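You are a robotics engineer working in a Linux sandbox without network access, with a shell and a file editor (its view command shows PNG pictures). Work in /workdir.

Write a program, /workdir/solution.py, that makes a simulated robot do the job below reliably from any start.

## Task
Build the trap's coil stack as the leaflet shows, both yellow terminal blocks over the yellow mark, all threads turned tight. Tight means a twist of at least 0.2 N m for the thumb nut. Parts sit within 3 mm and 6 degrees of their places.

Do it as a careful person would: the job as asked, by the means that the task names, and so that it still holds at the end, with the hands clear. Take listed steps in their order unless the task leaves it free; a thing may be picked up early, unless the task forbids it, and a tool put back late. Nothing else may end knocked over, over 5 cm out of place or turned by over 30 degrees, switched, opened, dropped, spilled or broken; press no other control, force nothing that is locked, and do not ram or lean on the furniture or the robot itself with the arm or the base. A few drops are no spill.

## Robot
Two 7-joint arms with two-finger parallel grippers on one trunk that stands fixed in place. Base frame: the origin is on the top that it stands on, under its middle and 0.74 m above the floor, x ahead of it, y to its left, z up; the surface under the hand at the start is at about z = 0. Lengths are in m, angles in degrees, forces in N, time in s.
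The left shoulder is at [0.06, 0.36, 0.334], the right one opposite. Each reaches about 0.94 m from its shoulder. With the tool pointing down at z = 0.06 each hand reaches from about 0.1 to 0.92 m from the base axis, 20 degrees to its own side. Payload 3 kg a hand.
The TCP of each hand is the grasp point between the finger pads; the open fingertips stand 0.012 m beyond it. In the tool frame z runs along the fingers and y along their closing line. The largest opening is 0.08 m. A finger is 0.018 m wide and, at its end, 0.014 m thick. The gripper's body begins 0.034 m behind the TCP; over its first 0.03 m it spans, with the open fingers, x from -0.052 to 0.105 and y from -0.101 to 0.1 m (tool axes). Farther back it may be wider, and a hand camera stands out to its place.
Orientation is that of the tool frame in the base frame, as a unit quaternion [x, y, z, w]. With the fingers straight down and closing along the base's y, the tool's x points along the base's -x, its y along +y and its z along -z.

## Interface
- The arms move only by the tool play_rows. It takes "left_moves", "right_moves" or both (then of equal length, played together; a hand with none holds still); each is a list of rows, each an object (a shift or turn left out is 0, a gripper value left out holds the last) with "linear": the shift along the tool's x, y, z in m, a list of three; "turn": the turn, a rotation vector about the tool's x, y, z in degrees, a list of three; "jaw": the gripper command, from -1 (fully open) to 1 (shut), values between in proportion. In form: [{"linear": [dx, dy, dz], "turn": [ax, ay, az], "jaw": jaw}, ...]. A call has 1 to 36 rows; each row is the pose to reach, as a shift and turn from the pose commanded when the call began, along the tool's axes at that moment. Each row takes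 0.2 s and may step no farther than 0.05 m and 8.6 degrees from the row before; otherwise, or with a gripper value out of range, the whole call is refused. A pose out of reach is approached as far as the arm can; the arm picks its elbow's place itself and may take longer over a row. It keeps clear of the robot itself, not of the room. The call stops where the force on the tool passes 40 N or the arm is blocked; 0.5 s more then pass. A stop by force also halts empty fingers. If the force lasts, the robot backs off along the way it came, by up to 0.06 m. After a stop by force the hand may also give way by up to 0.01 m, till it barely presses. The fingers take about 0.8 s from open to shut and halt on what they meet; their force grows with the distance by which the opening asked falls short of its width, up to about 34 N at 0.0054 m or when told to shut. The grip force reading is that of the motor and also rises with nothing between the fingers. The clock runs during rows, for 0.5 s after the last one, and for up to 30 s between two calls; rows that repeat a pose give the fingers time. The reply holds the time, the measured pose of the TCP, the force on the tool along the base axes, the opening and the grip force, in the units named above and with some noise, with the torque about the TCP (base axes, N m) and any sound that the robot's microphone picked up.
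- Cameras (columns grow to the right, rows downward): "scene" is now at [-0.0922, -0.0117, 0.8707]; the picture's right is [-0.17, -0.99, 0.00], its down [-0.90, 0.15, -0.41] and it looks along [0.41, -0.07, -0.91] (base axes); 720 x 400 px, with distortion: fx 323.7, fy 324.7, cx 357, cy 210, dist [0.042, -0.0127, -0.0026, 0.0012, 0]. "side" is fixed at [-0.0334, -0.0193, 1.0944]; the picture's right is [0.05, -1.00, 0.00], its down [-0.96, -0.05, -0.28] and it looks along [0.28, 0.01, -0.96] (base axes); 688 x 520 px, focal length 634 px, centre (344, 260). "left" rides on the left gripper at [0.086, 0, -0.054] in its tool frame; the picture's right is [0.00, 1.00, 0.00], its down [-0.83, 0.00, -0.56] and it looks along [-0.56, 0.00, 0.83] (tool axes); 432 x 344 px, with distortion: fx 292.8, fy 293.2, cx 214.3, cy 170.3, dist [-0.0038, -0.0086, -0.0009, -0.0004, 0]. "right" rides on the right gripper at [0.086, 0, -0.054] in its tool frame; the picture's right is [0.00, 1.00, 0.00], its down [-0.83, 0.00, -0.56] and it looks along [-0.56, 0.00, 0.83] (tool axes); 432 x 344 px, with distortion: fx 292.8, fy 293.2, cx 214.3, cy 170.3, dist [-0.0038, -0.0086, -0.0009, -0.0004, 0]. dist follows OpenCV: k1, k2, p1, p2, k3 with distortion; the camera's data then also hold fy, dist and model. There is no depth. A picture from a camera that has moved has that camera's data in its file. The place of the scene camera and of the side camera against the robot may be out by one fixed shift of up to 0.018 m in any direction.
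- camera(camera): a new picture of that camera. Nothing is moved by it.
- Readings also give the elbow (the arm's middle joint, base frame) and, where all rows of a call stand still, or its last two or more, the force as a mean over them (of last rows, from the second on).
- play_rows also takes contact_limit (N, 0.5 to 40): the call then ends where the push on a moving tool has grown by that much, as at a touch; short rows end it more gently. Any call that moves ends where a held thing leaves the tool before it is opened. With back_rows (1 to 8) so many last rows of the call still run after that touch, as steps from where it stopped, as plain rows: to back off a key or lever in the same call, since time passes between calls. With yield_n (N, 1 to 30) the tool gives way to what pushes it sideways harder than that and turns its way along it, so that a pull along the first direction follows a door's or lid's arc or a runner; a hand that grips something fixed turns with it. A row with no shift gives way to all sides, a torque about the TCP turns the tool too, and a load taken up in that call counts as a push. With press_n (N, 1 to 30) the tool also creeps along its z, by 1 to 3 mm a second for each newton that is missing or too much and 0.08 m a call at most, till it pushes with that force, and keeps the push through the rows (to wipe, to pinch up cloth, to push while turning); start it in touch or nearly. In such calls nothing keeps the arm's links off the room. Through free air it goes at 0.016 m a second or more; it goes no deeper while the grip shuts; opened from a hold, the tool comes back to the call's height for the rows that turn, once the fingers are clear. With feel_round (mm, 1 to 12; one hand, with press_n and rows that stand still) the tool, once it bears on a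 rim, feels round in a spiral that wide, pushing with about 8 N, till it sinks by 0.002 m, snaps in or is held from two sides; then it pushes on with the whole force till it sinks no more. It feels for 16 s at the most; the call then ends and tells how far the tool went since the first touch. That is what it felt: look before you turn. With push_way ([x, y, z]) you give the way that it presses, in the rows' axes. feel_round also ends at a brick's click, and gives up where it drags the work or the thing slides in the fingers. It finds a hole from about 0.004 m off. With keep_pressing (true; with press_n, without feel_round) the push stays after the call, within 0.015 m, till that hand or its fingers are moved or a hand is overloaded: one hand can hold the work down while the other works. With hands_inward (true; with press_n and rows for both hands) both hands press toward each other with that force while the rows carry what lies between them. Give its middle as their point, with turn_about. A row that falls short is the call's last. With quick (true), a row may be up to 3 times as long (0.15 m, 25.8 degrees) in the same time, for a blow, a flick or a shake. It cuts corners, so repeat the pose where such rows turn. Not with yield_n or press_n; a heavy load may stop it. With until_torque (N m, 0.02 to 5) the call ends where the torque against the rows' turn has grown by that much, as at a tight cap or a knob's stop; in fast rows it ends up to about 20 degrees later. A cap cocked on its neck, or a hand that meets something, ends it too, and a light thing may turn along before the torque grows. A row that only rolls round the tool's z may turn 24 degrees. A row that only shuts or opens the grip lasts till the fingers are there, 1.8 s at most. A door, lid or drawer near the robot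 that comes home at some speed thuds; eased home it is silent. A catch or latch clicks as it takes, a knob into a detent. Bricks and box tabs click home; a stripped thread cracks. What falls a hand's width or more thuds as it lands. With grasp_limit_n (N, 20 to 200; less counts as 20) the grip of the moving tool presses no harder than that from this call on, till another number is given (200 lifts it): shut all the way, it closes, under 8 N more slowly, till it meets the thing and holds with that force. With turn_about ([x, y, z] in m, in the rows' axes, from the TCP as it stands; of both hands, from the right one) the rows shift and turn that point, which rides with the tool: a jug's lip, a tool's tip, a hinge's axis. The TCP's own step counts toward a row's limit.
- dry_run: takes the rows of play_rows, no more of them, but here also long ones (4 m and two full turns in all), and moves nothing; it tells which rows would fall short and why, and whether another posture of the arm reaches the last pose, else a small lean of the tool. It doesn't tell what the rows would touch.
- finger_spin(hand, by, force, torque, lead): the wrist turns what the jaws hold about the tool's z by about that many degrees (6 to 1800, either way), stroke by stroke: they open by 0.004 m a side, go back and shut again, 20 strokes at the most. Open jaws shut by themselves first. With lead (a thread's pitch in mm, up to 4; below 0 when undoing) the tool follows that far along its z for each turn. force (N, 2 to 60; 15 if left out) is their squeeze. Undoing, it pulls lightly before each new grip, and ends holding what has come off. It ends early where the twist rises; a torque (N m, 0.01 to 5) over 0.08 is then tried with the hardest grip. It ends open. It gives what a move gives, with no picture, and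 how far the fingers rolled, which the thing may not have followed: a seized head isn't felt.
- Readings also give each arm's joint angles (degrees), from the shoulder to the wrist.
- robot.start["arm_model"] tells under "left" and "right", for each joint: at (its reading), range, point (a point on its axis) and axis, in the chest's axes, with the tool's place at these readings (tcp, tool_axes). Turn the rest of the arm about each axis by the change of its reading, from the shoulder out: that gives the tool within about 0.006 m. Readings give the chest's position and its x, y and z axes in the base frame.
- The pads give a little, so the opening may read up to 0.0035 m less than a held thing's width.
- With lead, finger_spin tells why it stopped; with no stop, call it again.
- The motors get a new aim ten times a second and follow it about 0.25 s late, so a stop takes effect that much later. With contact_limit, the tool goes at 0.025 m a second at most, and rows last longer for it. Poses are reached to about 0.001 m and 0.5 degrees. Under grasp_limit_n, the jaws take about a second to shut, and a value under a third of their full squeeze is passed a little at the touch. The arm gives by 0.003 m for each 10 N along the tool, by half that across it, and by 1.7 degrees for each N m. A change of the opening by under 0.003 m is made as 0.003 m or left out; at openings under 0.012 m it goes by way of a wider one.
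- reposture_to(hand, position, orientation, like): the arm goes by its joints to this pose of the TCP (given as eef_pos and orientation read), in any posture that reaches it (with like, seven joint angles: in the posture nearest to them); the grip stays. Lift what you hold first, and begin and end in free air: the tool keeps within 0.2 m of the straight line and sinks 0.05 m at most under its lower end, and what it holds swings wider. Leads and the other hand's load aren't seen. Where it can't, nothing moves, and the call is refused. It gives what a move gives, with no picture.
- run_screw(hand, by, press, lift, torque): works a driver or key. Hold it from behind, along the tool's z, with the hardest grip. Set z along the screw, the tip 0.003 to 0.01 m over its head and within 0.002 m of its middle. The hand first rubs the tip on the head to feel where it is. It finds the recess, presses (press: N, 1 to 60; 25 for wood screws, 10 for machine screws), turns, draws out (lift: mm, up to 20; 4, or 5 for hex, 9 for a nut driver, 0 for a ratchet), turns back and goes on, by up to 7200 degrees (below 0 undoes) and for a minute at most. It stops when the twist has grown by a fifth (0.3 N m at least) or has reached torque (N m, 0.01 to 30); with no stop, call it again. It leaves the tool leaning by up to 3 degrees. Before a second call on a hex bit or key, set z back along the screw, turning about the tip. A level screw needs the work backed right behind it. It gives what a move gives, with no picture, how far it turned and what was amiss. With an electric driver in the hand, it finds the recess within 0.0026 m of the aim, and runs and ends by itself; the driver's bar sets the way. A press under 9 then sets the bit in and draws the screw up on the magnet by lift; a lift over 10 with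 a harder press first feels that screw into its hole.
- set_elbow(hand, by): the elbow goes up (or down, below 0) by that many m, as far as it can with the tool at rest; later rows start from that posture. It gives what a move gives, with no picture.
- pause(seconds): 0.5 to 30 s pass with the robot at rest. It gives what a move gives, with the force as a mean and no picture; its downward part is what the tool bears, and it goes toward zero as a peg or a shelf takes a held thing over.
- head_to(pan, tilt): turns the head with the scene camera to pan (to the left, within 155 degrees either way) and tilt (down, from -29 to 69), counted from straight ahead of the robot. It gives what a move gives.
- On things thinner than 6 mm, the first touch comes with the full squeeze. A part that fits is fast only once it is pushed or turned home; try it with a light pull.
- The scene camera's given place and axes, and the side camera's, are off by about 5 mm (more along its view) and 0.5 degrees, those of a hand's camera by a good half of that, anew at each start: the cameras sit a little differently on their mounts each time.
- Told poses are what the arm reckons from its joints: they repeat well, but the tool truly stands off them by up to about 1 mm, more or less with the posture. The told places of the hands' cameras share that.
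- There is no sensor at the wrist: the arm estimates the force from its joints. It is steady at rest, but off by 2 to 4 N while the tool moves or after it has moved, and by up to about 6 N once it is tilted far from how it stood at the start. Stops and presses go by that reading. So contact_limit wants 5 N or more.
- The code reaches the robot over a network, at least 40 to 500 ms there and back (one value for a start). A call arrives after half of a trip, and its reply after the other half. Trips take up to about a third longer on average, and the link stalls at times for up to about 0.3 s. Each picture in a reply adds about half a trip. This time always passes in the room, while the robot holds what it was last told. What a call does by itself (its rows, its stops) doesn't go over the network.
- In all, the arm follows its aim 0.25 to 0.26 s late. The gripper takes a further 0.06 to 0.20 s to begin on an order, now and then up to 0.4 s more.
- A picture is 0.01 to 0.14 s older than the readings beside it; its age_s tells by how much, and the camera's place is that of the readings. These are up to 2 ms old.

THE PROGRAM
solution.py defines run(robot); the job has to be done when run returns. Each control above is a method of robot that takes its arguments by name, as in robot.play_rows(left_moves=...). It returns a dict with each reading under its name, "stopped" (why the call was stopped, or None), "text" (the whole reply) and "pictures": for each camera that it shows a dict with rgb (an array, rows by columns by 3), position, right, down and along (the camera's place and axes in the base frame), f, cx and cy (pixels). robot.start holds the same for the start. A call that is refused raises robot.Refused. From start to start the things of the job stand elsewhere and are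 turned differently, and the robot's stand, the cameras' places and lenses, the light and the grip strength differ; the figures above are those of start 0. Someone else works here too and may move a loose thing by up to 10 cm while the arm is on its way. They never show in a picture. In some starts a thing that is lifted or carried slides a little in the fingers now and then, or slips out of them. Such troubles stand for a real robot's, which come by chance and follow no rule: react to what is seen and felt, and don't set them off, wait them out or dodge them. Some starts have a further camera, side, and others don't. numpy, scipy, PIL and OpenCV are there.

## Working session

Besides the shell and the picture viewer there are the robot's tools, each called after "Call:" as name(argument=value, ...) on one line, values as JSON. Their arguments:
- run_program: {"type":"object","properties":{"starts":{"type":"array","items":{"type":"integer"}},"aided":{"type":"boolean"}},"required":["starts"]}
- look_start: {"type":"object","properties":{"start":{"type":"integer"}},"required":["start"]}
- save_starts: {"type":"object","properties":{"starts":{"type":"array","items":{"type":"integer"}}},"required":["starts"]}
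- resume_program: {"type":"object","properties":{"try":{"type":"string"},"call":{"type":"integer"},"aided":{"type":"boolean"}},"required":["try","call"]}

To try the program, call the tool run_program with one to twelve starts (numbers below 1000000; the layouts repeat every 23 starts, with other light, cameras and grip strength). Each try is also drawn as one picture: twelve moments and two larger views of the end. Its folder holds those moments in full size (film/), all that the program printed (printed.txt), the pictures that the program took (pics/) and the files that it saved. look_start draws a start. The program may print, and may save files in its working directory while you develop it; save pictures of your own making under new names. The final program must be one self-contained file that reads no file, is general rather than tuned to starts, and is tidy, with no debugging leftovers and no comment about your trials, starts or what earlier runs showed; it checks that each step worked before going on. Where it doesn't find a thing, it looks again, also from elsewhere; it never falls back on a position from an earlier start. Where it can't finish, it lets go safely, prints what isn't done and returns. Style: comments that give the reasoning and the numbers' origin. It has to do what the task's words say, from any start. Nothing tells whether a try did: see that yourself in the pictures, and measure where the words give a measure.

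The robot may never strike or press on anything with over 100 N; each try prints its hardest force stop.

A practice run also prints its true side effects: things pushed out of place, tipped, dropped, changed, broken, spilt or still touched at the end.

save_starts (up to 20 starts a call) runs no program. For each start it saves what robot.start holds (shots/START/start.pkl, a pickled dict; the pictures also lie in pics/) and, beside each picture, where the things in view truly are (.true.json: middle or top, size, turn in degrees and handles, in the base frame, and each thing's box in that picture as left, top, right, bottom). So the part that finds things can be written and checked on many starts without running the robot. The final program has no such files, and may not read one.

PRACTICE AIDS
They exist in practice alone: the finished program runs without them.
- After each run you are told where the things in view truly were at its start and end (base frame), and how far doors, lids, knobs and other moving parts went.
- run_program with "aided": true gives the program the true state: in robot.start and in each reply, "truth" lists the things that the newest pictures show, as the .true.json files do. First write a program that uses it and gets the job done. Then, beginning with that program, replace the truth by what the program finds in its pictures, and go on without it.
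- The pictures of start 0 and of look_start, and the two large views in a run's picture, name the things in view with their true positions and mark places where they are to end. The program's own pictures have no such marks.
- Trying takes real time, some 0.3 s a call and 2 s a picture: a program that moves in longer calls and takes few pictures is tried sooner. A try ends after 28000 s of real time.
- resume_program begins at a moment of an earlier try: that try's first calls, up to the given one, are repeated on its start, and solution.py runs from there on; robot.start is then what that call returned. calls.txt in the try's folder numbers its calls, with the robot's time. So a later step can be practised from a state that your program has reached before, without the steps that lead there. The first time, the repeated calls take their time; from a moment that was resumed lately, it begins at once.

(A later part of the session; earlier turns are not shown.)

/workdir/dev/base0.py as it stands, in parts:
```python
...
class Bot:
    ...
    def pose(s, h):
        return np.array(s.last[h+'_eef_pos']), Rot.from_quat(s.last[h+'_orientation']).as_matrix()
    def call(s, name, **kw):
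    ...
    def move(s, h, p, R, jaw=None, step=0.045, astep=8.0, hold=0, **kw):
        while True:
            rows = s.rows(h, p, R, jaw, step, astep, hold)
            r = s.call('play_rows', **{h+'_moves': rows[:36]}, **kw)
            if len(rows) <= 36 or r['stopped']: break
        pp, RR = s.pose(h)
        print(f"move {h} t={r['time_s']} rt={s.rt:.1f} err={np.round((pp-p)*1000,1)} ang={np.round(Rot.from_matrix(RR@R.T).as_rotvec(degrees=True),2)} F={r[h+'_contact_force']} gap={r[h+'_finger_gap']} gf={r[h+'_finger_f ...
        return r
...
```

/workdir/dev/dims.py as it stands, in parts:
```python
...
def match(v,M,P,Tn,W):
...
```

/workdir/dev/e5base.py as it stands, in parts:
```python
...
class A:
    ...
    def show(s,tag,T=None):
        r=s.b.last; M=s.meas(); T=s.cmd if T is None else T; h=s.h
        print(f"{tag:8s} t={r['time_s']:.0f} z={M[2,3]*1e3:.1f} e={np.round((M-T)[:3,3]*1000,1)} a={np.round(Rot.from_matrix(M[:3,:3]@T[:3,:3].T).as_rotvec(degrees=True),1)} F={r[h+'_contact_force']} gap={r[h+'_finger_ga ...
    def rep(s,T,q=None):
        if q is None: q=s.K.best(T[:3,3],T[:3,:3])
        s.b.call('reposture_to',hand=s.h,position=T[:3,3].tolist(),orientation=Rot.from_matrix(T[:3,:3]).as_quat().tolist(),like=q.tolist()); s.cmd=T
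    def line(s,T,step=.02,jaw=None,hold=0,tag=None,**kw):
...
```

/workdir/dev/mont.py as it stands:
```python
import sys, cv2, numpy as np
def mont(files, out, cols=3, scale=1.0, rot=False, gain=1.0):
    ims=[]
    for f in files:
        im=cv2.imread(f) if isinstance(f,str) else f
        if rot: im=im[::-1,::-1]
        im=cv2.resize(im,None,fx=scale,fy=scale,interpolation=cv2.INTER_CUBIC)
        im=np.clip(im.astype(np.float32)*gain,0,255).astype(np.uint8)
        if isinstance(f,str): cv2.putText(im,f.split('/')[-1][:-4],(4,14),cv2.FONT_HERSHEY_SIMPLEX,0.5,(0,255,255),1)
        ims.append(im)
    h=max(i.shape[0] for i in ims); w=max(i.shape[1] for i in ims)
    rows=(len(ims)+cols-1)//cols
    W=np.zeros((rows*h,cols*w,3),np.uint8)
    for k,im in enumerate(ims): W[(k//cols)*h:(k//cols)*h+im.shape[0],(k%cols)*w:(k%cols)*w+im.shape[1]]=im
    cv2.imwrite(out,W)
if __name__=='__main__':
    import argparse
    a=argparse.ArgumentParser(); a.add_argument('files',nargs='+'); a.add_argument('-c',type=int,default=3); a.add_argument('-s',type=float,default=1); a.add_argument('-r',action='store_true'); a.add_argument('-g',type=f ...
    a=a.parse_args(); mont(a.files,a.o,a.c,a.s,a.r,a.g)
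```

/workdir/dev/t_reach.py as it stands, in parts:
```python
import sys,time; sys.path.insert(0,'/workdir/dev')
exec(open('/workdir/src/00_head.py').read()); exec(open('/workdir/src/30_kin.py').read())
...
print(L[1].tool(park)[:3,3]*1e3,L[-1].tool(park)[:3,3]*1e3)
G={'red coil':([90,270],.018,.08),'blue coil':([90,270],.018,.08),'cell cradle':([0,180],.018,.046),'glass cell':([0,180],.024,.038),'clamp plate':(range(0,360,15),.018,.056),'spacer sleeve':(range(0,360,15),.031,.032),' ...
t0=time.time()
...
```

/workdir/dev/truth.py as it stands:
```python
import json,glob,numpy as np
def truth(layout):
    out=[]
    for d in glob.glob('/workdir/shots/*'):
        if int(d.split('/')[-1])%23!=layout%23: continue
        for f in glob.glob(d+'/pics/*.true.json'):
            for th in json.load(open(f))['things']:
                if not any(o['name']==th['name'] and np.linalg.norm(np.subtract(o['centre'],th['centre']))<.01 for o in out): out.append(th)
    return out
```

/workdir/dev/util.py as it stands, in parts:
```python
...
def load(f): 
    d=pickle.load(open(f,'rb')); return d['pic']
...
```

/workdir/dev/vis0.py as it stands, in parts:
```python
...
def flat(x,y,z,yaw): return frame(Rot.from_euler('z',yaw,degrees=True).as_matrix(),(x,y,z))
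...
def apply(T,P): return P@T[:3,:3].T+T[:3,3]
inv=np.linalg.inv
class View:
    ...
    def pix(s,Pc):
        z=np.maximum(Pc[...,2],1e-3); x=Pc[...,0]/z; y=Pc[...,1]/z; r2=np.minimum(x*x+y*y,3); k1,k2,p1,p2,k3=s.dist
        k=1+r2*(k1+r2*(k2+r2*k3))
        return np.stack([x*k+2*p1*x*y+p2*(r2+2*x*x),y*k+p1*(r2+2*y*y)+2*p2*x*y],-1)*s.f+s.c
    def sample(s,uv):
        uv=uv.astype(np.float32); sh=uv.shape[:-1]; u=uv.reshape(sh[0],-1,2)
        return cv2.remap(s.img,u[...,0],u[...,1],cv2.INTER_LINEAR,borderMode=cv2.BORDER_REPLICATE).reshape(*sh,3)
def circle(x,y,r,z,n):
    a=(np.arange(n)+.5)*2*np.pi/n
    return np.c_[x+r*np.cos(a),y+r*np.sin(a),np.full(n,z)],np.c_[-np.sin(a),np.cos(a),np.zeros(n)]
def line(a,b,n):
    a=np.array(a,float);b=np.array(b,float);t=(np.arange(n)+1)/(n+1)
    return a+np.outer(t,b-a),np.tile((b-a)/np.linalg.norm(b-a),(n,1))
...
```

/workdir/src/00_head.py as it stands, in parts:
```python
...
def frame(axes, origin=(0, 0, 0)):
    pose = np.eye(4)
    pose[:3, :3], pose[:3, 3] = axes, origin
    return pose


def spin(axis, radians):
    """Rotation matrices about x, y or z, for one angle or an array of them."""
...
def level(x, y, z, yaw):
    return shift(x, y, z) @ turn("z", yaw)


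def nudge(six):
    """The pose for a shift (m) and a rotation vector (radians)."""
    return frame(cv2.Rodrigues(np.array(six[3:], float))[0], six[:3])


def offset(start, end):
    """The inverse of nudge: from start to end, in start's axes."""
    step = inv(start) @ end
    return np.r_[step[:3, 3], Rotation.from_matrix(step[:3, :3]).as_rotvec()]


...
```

```bash
cd /workdir; cat > dev/t_col.py <<'EOF'
import sys; sys.path.insert(0,'/workdir/dev')
from vis0 import *; from truth import truth; import pickle,glob
pts={'red coil':[(-50,0,5),(50,0,5)],'blue coil':[(-50,0,5),(50,0,5)],'cell cradle':[(0,32,5),(0,-32,5)],'clamp plate':[(40,0,5),(-40,0,5)],'glass cell':[(0,0,22)],'spacer sleeve':[(0,0,22)],'thumb nut':[(6,0,15),(-6,0,15)]}
col={'red coil':(0,0,255),'blue coil':(255,0,0),'cell cradle':(120,180,220),'clamp plate':(0,0,0),'glass cell':(255,255,0),'spacer sleeve':(255,0,255),'thumb nut':(0,200,255),'copper':(0,80,180),'mat':(0,160,0)}
W=np.full((700,1600,3),255,np.uint8)
def plot(f,c,absf=None):
    cv2.circle(W,(int(300+f[0]*220),int(350-f[1]*220)),2,c,-1); cv2.circle(W,(int(1000+f[0]*220),int(350-f[2]*170)),2,c,-1)
for d in glob.glob('shots/*'):
    s=int(d.split('/')[1]); st=pickle.load(open(d+'/start.pkl','rb'))
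    for cam,pic in st['pictures'].items():
        if cam=='side': continue
        v=View(pic); L=np.log(v.img+4); 
        import json
        for t in json.load(open(f'{d}/pics/000_{cam}.true.json'))['things']:
            if t['name'] not in pts: continue
            M=inv(v.T)@flat(*t['centre'][:2],0,t['yaw'])
            r=t['size'][0]*.62+.015; ring=circle(0,0,r,0,24)[0]
            uv=v.pix(apply(M,ring))
            if uv.min()<0 or uv[:,0].max()>v.img.shape[1] or uv[:,1].max()>v.img.shape[0]: continue
            m=np.log(np.median(v.sample(uv[None])[0],0)+4)
            if m[1]-m[0]<.05: continue
            plot((m[0]-m[1]-.9,m[2]-m[1]-.9,m[1]-4.5-1.2),col['mat'])
            P=np.array(pts[t['name']])*1e-3
            if t['size'][0]<.03:
                uv=v.pix(apply(M,P[:1]*[0,0,1]))[0]; g=np.stack(np.mgrid[-5:6,-5:6],-1).reshape(-1,2)+uv; c=np.log(v.sample(g[None])[0]+4); c=c[np.argsort(-c[:,0])[:6]].mean(0)[None]
            else: c=np.log(v.sample(v.pix(apply(M,P))[None])[0]+4)
            for x in c-m: plot((x[0]-x[1],x[2]-x[1],x[1]),col[t['name']])
for x0 in (300,1000): cv2.line(W,(x0,0),(x0,700),(200,200,200)); 
cv2.line(W,(0,350),(1600,350),(200,200,200))
for k in np.arange(-1,2.1,.5):
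    for x0 in (300,1000): cv2.putText(W,f'{k}',(int(x0+k*220),690),0,.4,(0,0,0))
    cv2.putText(W,f'{k}',(2,int(350-k*220)),0,.4,(0,0,0)); cv2.putText(W,f'{k}',(1560,int(350-k*170)),0,.4,(0,0,0))
cv2.imwrite('pics/m.png',W)
EOF
python3 dev/t_col.py
```

```text
(no output)
```

View /workdir/pics/m.png

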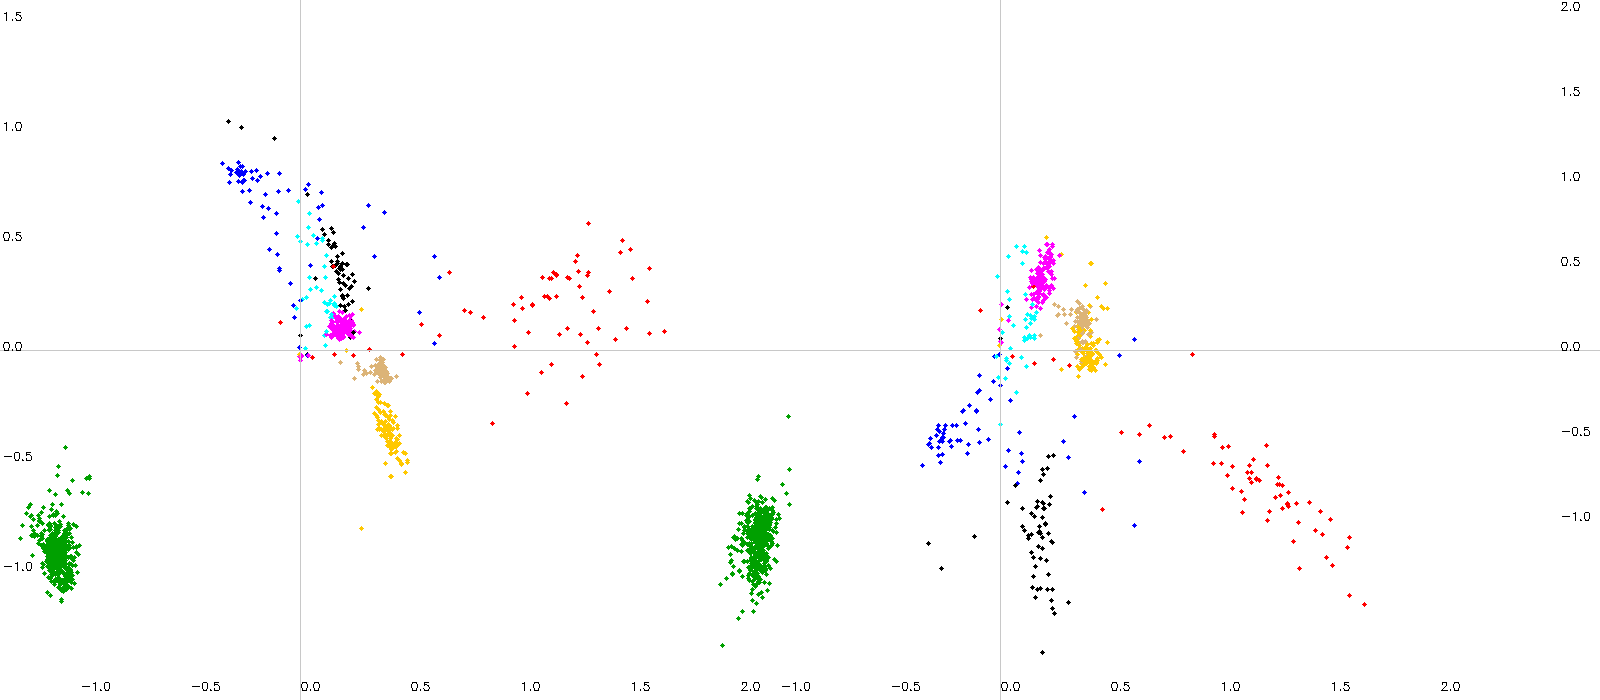

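```bash
cd /workdir/src; cat > 10_parts.py <<'EOF'

# ---------------------------------------------------------------- the parts
# Sizes are in mm and were measured from close pictures of the parts. Each part's frame lies in
# the middle of its underside, with x along its length; terminal blocks and the mark are at -y.

class Solid:
    """An upright box (size: length and width) or cylinder (size: radius), with holes in it."""

    def __init__(self, x, y, size, low, high, holes=()):
        self.round = np.isscalar(size)
        self.middle = np.array([x, y, (low + high) / 2]) * MM
        self.half = np.array([*([size, size] if self.round else np.divide(size, 2)), (high - low) / 2]) * MM
        self.holes = holes

    def edges(self, eye, spacing):
        """Points along the edges that an eye may see, and the edges' directions there."""
        def line(a, b):
            length = np.linalg.norm(b - a)
            share = np.linspace(0, 1, 3 + int(length / spacing))[1:-1, None]
            return self.middle + a + share * (b - a), np.tile((b - a) / length, (len(share), 1))

        up = np.array([0, 0, self.half[2]])
        if self.round:
            radius = self.half[0]
            angle = np.linspace(0, 2 * np.pi, 10 + int(6 * radius / spacing), endpoint=False)
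            ring = spin("z", angle)
            pieces = [(self.middle + ring[:, :, 0] * radius + end, ring[:, :, 1]) for end in (up, -up)]
            dx, dy = (eye - self.middle)[:2]
            grazing = math.acos(radius / max(math.hypot(dx, dy), radius))
            posts = spin("z", math.atan2(dy, dx) + np.array([grazing, -grazing]))[:, :, 0] * radius
        else:
            posts = np.array([(1, 1, 0), (-1, 1, 0), (-1, -1, 0), (1, -1, 0)]) * self.half
            pieces = [line(posts[k - 1] + end, posts[k] + end) for k in range(4) for end in (up, -up)]
        return pieces + [line(post - up, post + up) for post in posts]

    def crossing(self, points, ways):
        """How far along each ray it enters and leaves this solid."""
        points = points - self.middle
        ways = np.where(np.abs(ways) < 1e-9, 1e-9, ways)
        enter = (-np.sign(ways) * self.half - points) / ways
        leave = (np.sign(ways) * self.half - points) / ways
        if self.round:
            a, b = (ways[:, :2] ** 2).sum(1), (points * ways)[:, :2].sum(1)
            root = np.sqrt(np.maximum(b * b - a * ((points[:, :2] ** 2).sum(1) - self.half[0] ** 2), 0))
            enter[:, :2], leave[:, :2] = ((-b - root) / a)[:, None], ((-b + root) / a)[:, None]
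        return enter.max(1), leave.min(1)

    def hides(self, points, eye):
        ways = eye - points
        ways /= np.linalg.norm(ways, axis=1)[:, None]
        enter, leave = self.crossing(points, ways)
        enter = np.maximum(enter, 0)
        hidden = leave - enter > 0.3 * MM
        for hole in self.holes:
            first, last = hole.crossing(points, ways)
            hidden &= (first > enter + 0.1 * MM) | (last < leave - 0.1 * MM)
        return hidden

    def corners(self):
        return self.middle + np.array(list(itertools.product((-1, 1), repeat=3))) * self.half


def outline(solids, eye, spacing):
    """The points on the edges of these solids that the eye does see, and their directions."""
    pieces = [piece for solid in solids for each in (solid, *solid.holes) for piece in each.edges(eye, spacing)]
    points, ways = (np.vstack(part) for part in zip(*pieces))
    seen = ~np.any([solid.hides(points, eye) for solid in solids], axis=0)
    return points[seen], ways[seen]


RODS = [(47, 36), (-47, 36), (-47, -36), (47, -36)]
BASE_TOP, ROD_TOP = 14, 108


def tube(x, y, outer, inner, low, high):
    return Solid(x, y, outer, low, high, [Solid(x, y, inner, low, high)])


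def plate(hole, middle_hole):
    holes = [Solid(x, y, hole, 0, 5) for x, y in RODS] + [Solid(0, 0, middle_hole, 0, 5)]
    return Solid(0, 0, (118, 96), 0, 5, holes)


def rods(low):
    return [Solid(x, y, 3, low, ROD_TOP - 3) for x, y in RODS]


COIL = [plate(4, 21), tube(0, 0, 37, 21, 5, 22), Solid(0, -43.4, (26, 8.4), 5, 16.3),
        *(tube(x, y, 7, 4, 5, 22) for x, y in RODS)]
BASE_PLATE = [Solid(0, 0, (180, 150), 0, BASE_TOP), Solid(0, -59.3, (34, 12), BASE_TOP, BASE_TOP + 0.1)]


class Kind:
    """What one kind of part looks like.

    solids: its shape; the first of them gives the outline by which it is searched for.
    tint: its colour against the mat round it, as (log R/G, log B/G, log G), and the spread of that.
    period: the turn (degrees) after which it looks the same; 0 for a round part.
    yellow: where its terminal block or mark is."""

    def __init__(self, name, solids, tint, spread, period, count=1, yellow=None):
        self.name, self.solids, self.period, self.count, self.yellow = name, solids, period, count, yellow
        self.tint, self.spread = np.array(tint), np.array(spread)
        self.half = np.abs(np.vstack([solid.corners() for solid in solids])).max(0) * [1, 1, 0.5]
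        self.height = 2 * self.half[2]
        self.radius = math.hypot(*self.half[:2]) if period else self.half[0]


BASE = Kind("base", BASE_PLATE + rods(BASE_TOP), (0.15, 0.35, 0.3), (0.15, 0.45, 0.9), 360,
            yellow=(0, -59.3, BASE_TOP))
RED = Kind("red coil", COIL, (1.1, 0.0, -0.7), (0.45, 0.5, 0.7), 360, yellow=(0, -44, 16))
BLUE = Kind("blue coil", COIL, (-0.25, 0.75, -0.5), (0.25, 0.3, 0.6), 360, yellow=(0, -44, 16))
CRADLE = Kind("cell cradle", [plate(3.5, 7.8), Solid(0, 0, (79.4, 31.6), 5, 16, [Solid(0, 0, (71, 23), 5, 16)])],
              (0.37, -0.1, 0.1), (0.12, 0.17, 0.5), 180)
CLAMP = Kind("clamp plate", [plate(3.8, 16.4), tube(0, 0, 20.4, 16.4, 5, 19)],
             (0.18, 0.3, -0.9), (0.15, 0.35, 0.55), 180)
CELL = Kind("glass cell", [Solid(0, 0, (70, 22), 0, 22)], (0.13, 0.3, 0.2), (0.1, 0.25, 0.5), 180)
SLEEVE = Kind("spacer sleeve", [tube(0, 0, 8, 3.4, 0, 28)], (0.22, 0.13, 0.45), (0.1, 0.15, 0.45), 0, count=4)
NUT = Kind("thumb nut", [tube(0, 0, 12.7, 3, 4, 15), tube(0, 0, 8, 3, 0, 4)],
           (0.45, -0.65, 0.0), (0.18, 0.35, 0.5), 0, count=4)

EOF
cat > 20_vision.py <<'EOF'

# ---------------------------------------------------------------- seeing

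def sample(image, pixels):
    """The image's values at these pixel places (any leading shape)."""
    flat = pixels.astype(np.float32).reshape(len(pixels), -1, 2)
    values = cv2.remap(image, flat, None, cv2.INTER_LINEAR, borderMode=cv2.BORDER_REPLICATE)
    return values.reshape(pixels.shape[:-1] + image.shape[2:])


def blur(image, sigma):
    return cv2.GaussianBlur(image, (0, 0), sigma)


def edge_field(image, faint):
    """Each pixel's edge as a vector of twice its direction, near 1 long wherever it is not faint.

    So an edge counts the same whatever its contrast and whichever side is the brighter."""
    dx, dy = (cv2.Sobel(image, cv2.CV_32F, *order, scale=1 / 8) for order in ((1, 0), (0, 1)))
    field = np.dstack([(dx * dx - dy * dy).sum(2), 2 * (dx * dy).sum(2)])
    return field / ((dx * dx + dy * dy).sum(2) + faint ** 2)[..., None]


class View:
    """A picture and its camera. mount is the error in the camera's told place, once known."""

    def __init__(self, picture, mount=np.eye(4)):
        self.image = blur(picture["rgb"].astype(np.float32), 0.6)
        self.size = np.array(self.image.shape[1::-1])
        self.focal = np.array([picture["f"], picture.get("fy", picture["f"])])
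        self.centre = np.array([picture["cx"], picture["cy"]])
        self.lens = np.array(picture.get("dist", np.zeros(5)), float)
        axes = np.stack([picture[name] for name in ("right", "down", "along")], 1)
        self.told = frame(Rotation.from_matrix(axes).as_matrix(), picture["position"])
        self.pose = self.told @ mount
        self.open = np.zeros(self.image.shape[:2], np.float32)  # 1 where nothing known is in the way
        self.open[3:-3, 3:-3] = 1
        self.logs = np.log(self.image + 4)
        self.colour = self.logs @ np.array([[1, 0, 0], [-1, -1, 1], [0, 1, 0]], np.float32)

    def pixels(self, points):
        """Where points given in the camera's own frame show (OpenCV's lens model)."""
        x, y = np.moveaxis(np.clip(points[..., :2] / np.maximum(points[..., 2:], 1e-3), -2, 2), -1, 0)
        k1, k2, p1, p2, k3 = self.lens
        r2 = np.minimum(x * x + y * y, 3)
        k = 1 + r2 * (k1 + r2 * (k2 + r2 * k3))
        return np.stack([x * k + 2 * p1 * x * y + p2 * (r2 + 2 * x * x),
                         y * k + 2 * p2 * x * y + p1 * (r2 + 2 * y * y)], -1) * self.focal + self.centre

    def project(self, points):
        return self.pixels(apply(inv(self.pose), points))

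    def on_plane(self, pixels, height):
        """Where these pixels meet a level plane."""
        matrix = np.array([[self.focal[0], 0, self.centre[0]], [0, self.focal[1], self.centre[1]], [0, 0, 1]])
        rays = cv2.undistortPoints(np.array(pixels, float).reshape(-1, 1, 2), matrix, self.lens)[:, 0]
        rays = np.c_[rays, np.ones(len(rays))] @ self.pose[:3, :3].T
        return self.pose[:3, 3] + rays * (height - self.pose[2, 3]) / np.minimum(rays[:, 2:], -1e-3)

    def shows(self, points):
        return sample(self.open, self.project(points)) > 0.99

    def cover(self, points):
        """Leaves out what lies behind the convex thing with these corners."""
        hull = cv2.convexHull(self.project(points).round().astype(np.int32))
        cv2.fillConvexPoly(self.open, hull, 0)
        cv2.polylines(self.open, [hull], True, 0, 5)

    def mat(self):
        """1 on the green mat. It keeps less red than green under any of the room's lamps."""
        red, blue, _ = np.moveaxis(blur(self.colour, 1.0), 2, 0)
        return ((red < -0.13) & (red > -0.65) & (blue < 0.45) & (red + 0.35 * blue < -0.14)).astype(np.float32)

    def against_mat(self):
        """Each pixel's colour less that of the mat round it, which takes out the light's colour."""
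        weight = cv2.erode(self.mat() * self.open, np.ones((5, 5)))[..., None]
        small = cv2.resize(np.dstack([self.colour * weight, weight]), None, fx=1 / 8, fy=1 / 8,
                           interpolation=cv2.INTER_AREA)
        small = blur(small, 2) + 0.02 * blur(small, 8) + 1e-4 * small.mean((0, 1))
        return self.colour - cv2.resize(small[..., :3] / (small[..., 3:] + 1e-12), tuple(self.size))

    def edges_near(self, pose, solids, window):
        """For points on a shape's edges, the picture's strongest edge within a window (pixels).

        Gives the points, where their edges are, the normals there, and which have an edge at all.
        The pose is that of the shape in the camera's frame."""
        eye = inv(pose)[:3, 3]
        points, ways = outline(solids, eye, 7 * np.linalg.norm(eye) / self.focal[0])
        at = self.pixels(apply(pose, points))
        along = self.pixels(apply(pose, points + ways * 1e-4)) - at
        length = np.linalg.norm(along, axis=1)
        usable = (sample(self.open, at) > 0.99) & (length > 0.3 * np.median(length))  # not seen end-on
        if not usable.any():
            return points[usable], at[usable], at[usable], usable[usable]
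        points, at, along = points[usable], at[usable], (along / (length[:, None] + 1e-12))[usable]
        normal = along[:, ::-1] * [1, -1]
        steps = np.arange(-window - 1, window + 1.01, 0.25)
        lines = at[:, None] + steps[:, None] * normal[:, None]
        profile = sum(sample(self.image, lines + k * along[:, None]) for k in (-1, 0, 1)) / 3
        slope, steps = np.linalg.norm(profile[:, 4:] - profile[:, :-4], axis=2), steps[2:-2]
        peak = (slope[:, 1:-1] >= slope[:, 2:]) & (slope[:, 1:-1] >= slope[:, :-2])
        merit = peak * slope[:, 1:-1] * np.exp(-(steps[1:-1] / window) ** 2)
        rows, best = np.arange(len(points)), merit.argmax(1) + 1
        before, top, after = (slope[rows, best + k] for k in (-1, 0, 1))
        place = steps[best] + 0.125 * (before - after) / np.minimum(before - 2 * top + after, -1e-6)
        clear = peak.any(1) & (top > 1.5 + 0.03 * profile.mean((1, 2)))  # above the picture's grain
        return points, at + place[:, None] * normal, normal, clear


def fit(views, solids, placing, spread, window=6.0):
    """Finds the numbers for which a shape's edges lie best on the edges in the pictures.

    placing(numbers, view) is the shape's pose in that camera's frame; the numbers are expected
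    to be 0, give or take spread. Gives them, the share of edge points that found an edge within
    a pixel, and how many points that is of."""
    spread = np.array(spread, float)
    numbers = np.zeros(len(spread))
    for width in np.geomspace(max(window, 2), 1.5, 6):
        matches = [view.edges_near(placing(numbers, view), solids, width) for view in views]
        clear = np.concatenate([match[3] for match in matches])
        if clear.sum() < 8:
            return numbers, 0.0, len(clear)

        def misses(trial):
            return np.concatenate([((view.pixels(apply(placing(trial, view), points)) - at) * normal).sum(1)
                                   for view, (points, at, normal, _) in zip(views, matches)])[clear]

        miss = misses(numbers)
        slopes = np.stack([(misses(numbers + step) - miss) / 0.01 for step in np.diag(spread) * 0.01], 1)
        change = np.zeros(len(spread))
        for _ in range(5):  # least squares with Cauchy weights, so that stray edges count little
            weight = 1 / (1 + ((miss + slopes @ change) / (width / 3)) ** 2) / (width / 2) ** 2
            change = -np.linalg.solve(slopes.T * weight @ slopes + np.eye(len(spread)),
                                      slopes.T * weight @ miss + numbers / spread)
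        numbers = numbers + change * spread
    return numbers, (np.abs(misses(numbers)) < 1).sum() / len(clear), len(clear)


def spreads(x, y, z, about_x, about_y, about_z):
    """Spreads for fit, from mm and degrees."""
    return np.r_[np.array([x, y, z]) * MM, np.radians([about_x, about_y, about_z])] + 1e-6


def refine(view, solids, pose, spread, window=6.0, axes=None):
    """The pose near the given one that suits the picture, its share of edges found, and of how many.

    The spreads count in the frame axes, or else in the pose's own."""
    axes = pose if axes is None else axes
    before, after = inv(view.pose) @ axes, inv(axes) @ pose
    numbers, share, count = fit([view], solids, lambda six, _: before @ nudge(six) @ after, spread, window)
    return axes @ nudge(numbers) @ after, share, count


def search(view, kind, likeness, half, height, reach):
    """Level poses at which an outline (half sizes; one for a circle) of the kind's colour shows.

    The picture is redrawn from above on the outline's plane, and there the outline is tried at
    every place and turn: edges along it, the kind's colour inside it and not round it."""
    cell = float(np.clip(max(half) / 24, 0.9 * MM, 3 * MM))
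    border = view.on_plane(np.array(list(itertools.product((0, 0.5, 1), repeat=2))) * view.size, height)[:, :2]
    low, high = np.clip([border.min(0), border.max(0)], view.pose[:2, 3] - reach, view.pose[:2, 3] + reach)
    margin = int(1.15 * np.linalg.norm(half) / cell) + 6
    xs, ys = (np.arange(a - margin * cell, b + margin * cell, cell) for a, b in zip(low, high))
    pixels = view.project(np.dstack([*np.meshgrid(xs, ys), np.full((len(ys), len(xs)), height)]))
    shown = sample(view.open, pixels)
    tinted = sample(likeness, pixels) * shown
    # Only where there is some of the colour is the costly part done.
    some = cv2.blur(tinted, (int(1.6 * min(half) / cell),) * 2) > 0.15
    _, _, boxes, _ = cv2.connectedComponentsWithStats(cv2.dilate(some.astype(np.uint8), np.ones((5, 5))))
    grid = np.dstack(np.meshgrid(*[np.arange(-margin, margin + 1) * cell] * 2))
    yaws = np.arange(0, 180, math.degrees(2 * cell / max(half))) if len(half) == 2 else [0]
    stencils = [stencil(grid @ spin("z", math.radians(yaw))[:2, :2], half, cell, yaw) for yaw in yaws]
    found = []
    for left, top, width, depth, _ in boxes[1:]:
        left, top = max(left - margin, 0), max(top - margin, 0)
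        area = np.s_[top:top + depth + 2 * margin, left:left + width + 2 * margin]
        if min(shown[area].shape) <= 2 * margin:
            continue
        layers = np.dstack([edge_field(sample(view.logs, pixels[area]), 0.03) * shown[area][..., None], tinted[area]])
        scores = np.array([cv2.matchTemplate(layers, each, cv2.TM_CCORR) for each in stencils])
        best = scores.max(0)
        peaks = (best == cv2.dilate(best, np.ones((9, 9)))) & (best > 0.5)
        for row, column in np.argwhere(peaks):
            pose = level(xs[left + margin + column], ys[top + margin + row], 0, yaws[scores[:, row, column].argmax()])
            found.append((best[row, column], pose))
    return [pose for _, pose in sorted(found, key=lambda each: -each[0])[:kind.count + 2]]


def stencil(grid, half, cell, yaw):
    """Weights for edge_field and likeness that score about 2 on a perfect outline."""
    if len(half) == 1:
        outside, facing = np.linalg.norm(grid, axis=2) - half[0], np.arctan2(grid[..., 1], grid[..., 0])
    else:
        beyond = np.abs(grid) - half
        outside, facing = beyond.max(2), beyond.argmax(2) * np.pi / 2 + math.radians(yaw)
    rim = np.exp(-(outside / (1.2 * cell)) ** 2)
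    inside = (outside < 0) & (outside > -0.5 * min(half))
    around = (outside > 2 * cell) & (outside < 6 * cell)
    return np.dstack([np.cos(2 * facing) * rim / rim.sum(), np.sin(2 * facing) * rim / rim.sum(),
                      inside / inside.sum() - 0.7 * around / around.sum()]).astype(np.float32)

EOF
cat > /workdir/dev/lib.py <<'EOF'
import glob,pickle,sys,time,json,os
sys.path.insert(0,'/workdir/dev')
for f in sorted(glob.glob('/workdir/src/*.py')): exec(compile(open(f).read(),f,'exec'))
from mont import mont
from truth import truth
np.set_printoptions(precision=3,suppress=True,linewidth=170)
def load(f,mount=np.eye(4)):
    d=pickle.load(open(f,'rb')); v=View(d['pic'],mount); r=d['reply']; v.reply=r; v.name=f
    h=min(('left','right'),key=lambda h:np.linalg.norm(r[h+'_eef_pos']-v.told[:3,3])); v.hand=h
    v.tool=frame(Rotation.from_quat(r[h+'_orientation']).as_matrix(),r[h+'_eef_pos']); v.gap=r[h+'_finger_gap']
    for s in (1,-1):
        v.cover(apply(v.tool,np.array([(x,s*(v.gap/2+y),z) for x in(-.0105,.0105) for y,z in((0,.012),(.014,.012),(0,-.034),(.028,-.034))])))
    return v
def draw(v,items,s=2,gain=1.3):
    im=np.clip(cv2.resize(v.image[:,:,::-1],None,fx=s,fy=s,interpolation=cv2.INTER_CUBIC)*gain,0,255)
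    im=(im*(.6+.4*cv2.resize(v.open,None,fx=s,fy=s))[...,None]).astype(np.uint8)
    for solids,pose,*txt in items:
        M=inv(v.pose)@pose; P,at,n,ok=v.edges_near(M,solids,1.5); uv=v.pixels(apply(M,P)); ok=ok&(np.linalg.norm(uv-at,axis=1)<1)
        for u,o in zip(uv,ok): cv2.circle(im,tuple(((u*s+(s-1)/2)*8).astype(int)),8,(0,255,0) if o else (0,0,255),-1,cv2.LINE_AA,3)
        if txt: cv2.putText(im,txt[0],tuple((v.project(pose[:3,3])*s).astype(int)),0,.45,(0,255,255),1)
    return im
EOF
cat > /workdir/dev/t_dims.py <<'EOF'
exec(open('/workdir/dev/lib.py').read())
g=lambda t,r='*':sorted(glob.glob(f'/workdir/runs/{r}/v*_{t}.pkl'))
V=[load(f) for f in g('base','00[45]*')+g('tip')+g('deep0')[:1]+g('deep90')[:1]]
V=[v for v in V if v.hand=='right']; print(len(V))
B=level(.35,-.05,0,-90.3)
def cal(solids,V=V):
    return fit(V,solids,lambda z,v:inv(v.told@nudge(z[:6]))@B@nudge(z[6:]),np.r_[spreads(3,3,4,.4,.4,.4),spreads(3,3,.2,.05,.05,2)],12)
for top in (12,13,14,15):
  for w,d in ((180,150),):
    S=[Solid(0,0,(w,d),0,top),Solid(0,-59.3,(34,12),top,top+.1)]+[Solid(x,y,3,top,top+91) for x,y in RODS]
    z,sh,n=cal(S); print(top,z[:3]*1e3,np.degrees(z[3:6]),z[6:9]*1e3,np.degrees(z[9:]),round(sh,3),n)
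z,sh,n=cal(BASE.solids); mount=nudge(z[:6]); B=B@nudge(z[6:]); np.save('/tmp/mount.npy',mount)
ims=[]
for v in V:
    v.pose=v.told@mount; P,sh,n=refine(v,BASE.solids,B,spreads(2,2,2,.5,.5,.5),3); o=offset(B,P); print(o[:3]*1e3,np.degrees(o[3:]),round(sh,2),n); ims.append(draw(v,[(BASE.solids,P)],1.4))
mont(ims,'/workdir/pics/m.png',3)
EOF
cd /workdir; python3 dev/t_dims.py
```

```text
10
12 [ 0.365 -1.611 -3.475] [-0.113  0.279 -0.219] [-0.086 -0.226  0.2  ] [0.017 0.064 0.235] 0.766 3130
13 [ 0.355 -1.294 -3.94 ] [-0.123  0.28  -0.207] [-0.022 -0.229 -0.037] [-0.007  0.002  0.224] 0.759 3129
14 [ 0.292 -0.974 -4.271] [-0.106  0.283 -0.221] [ 0.038 -0.177 -0.599] [-0.008 -0.014  0.239] 0.748 3127
15 [ 0.252 -0.859 -4.359] [-0.131  0.286 -0.218] [ 0.111 -0.142 -1.17 ] [-0.011 -0.043  0.243] 0.736 3110
[-0.02   0.525 -0.853] [0.253 0.114 0.051] 0.84 342
[-0.659  0.477 -2.849] [ 0.212  0.075 -0.039] 0.9 265
[-0.07   0.502 -0.874] [0.336 0.068 0.081] 0.87 393
[-0.608  0.294 -0.923] [ 0.159  0.321 -0.069] 0.82 373
[-0.012  0.155 -0.278] [ 0.037  0.163 -0.025] 0.8 372
[-0.078 -0.729 -1.321] [-0.115 -0.142  0.108] 0.85 369
[ 0.104 -0.024 -0.153] [-0.061 -0.114 -0.084] 0.88 320
[ 0.132 -0.178  0.296] [-0.22 -0.44  0.1 ] 0.86 351
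[-0.013  0.262  1.49 ] [ 0.133 -0.102 -0.031] 0.81 228
[0.247 0.043 0.941] [-0.004  0.315  0.027] 0.82 100
```

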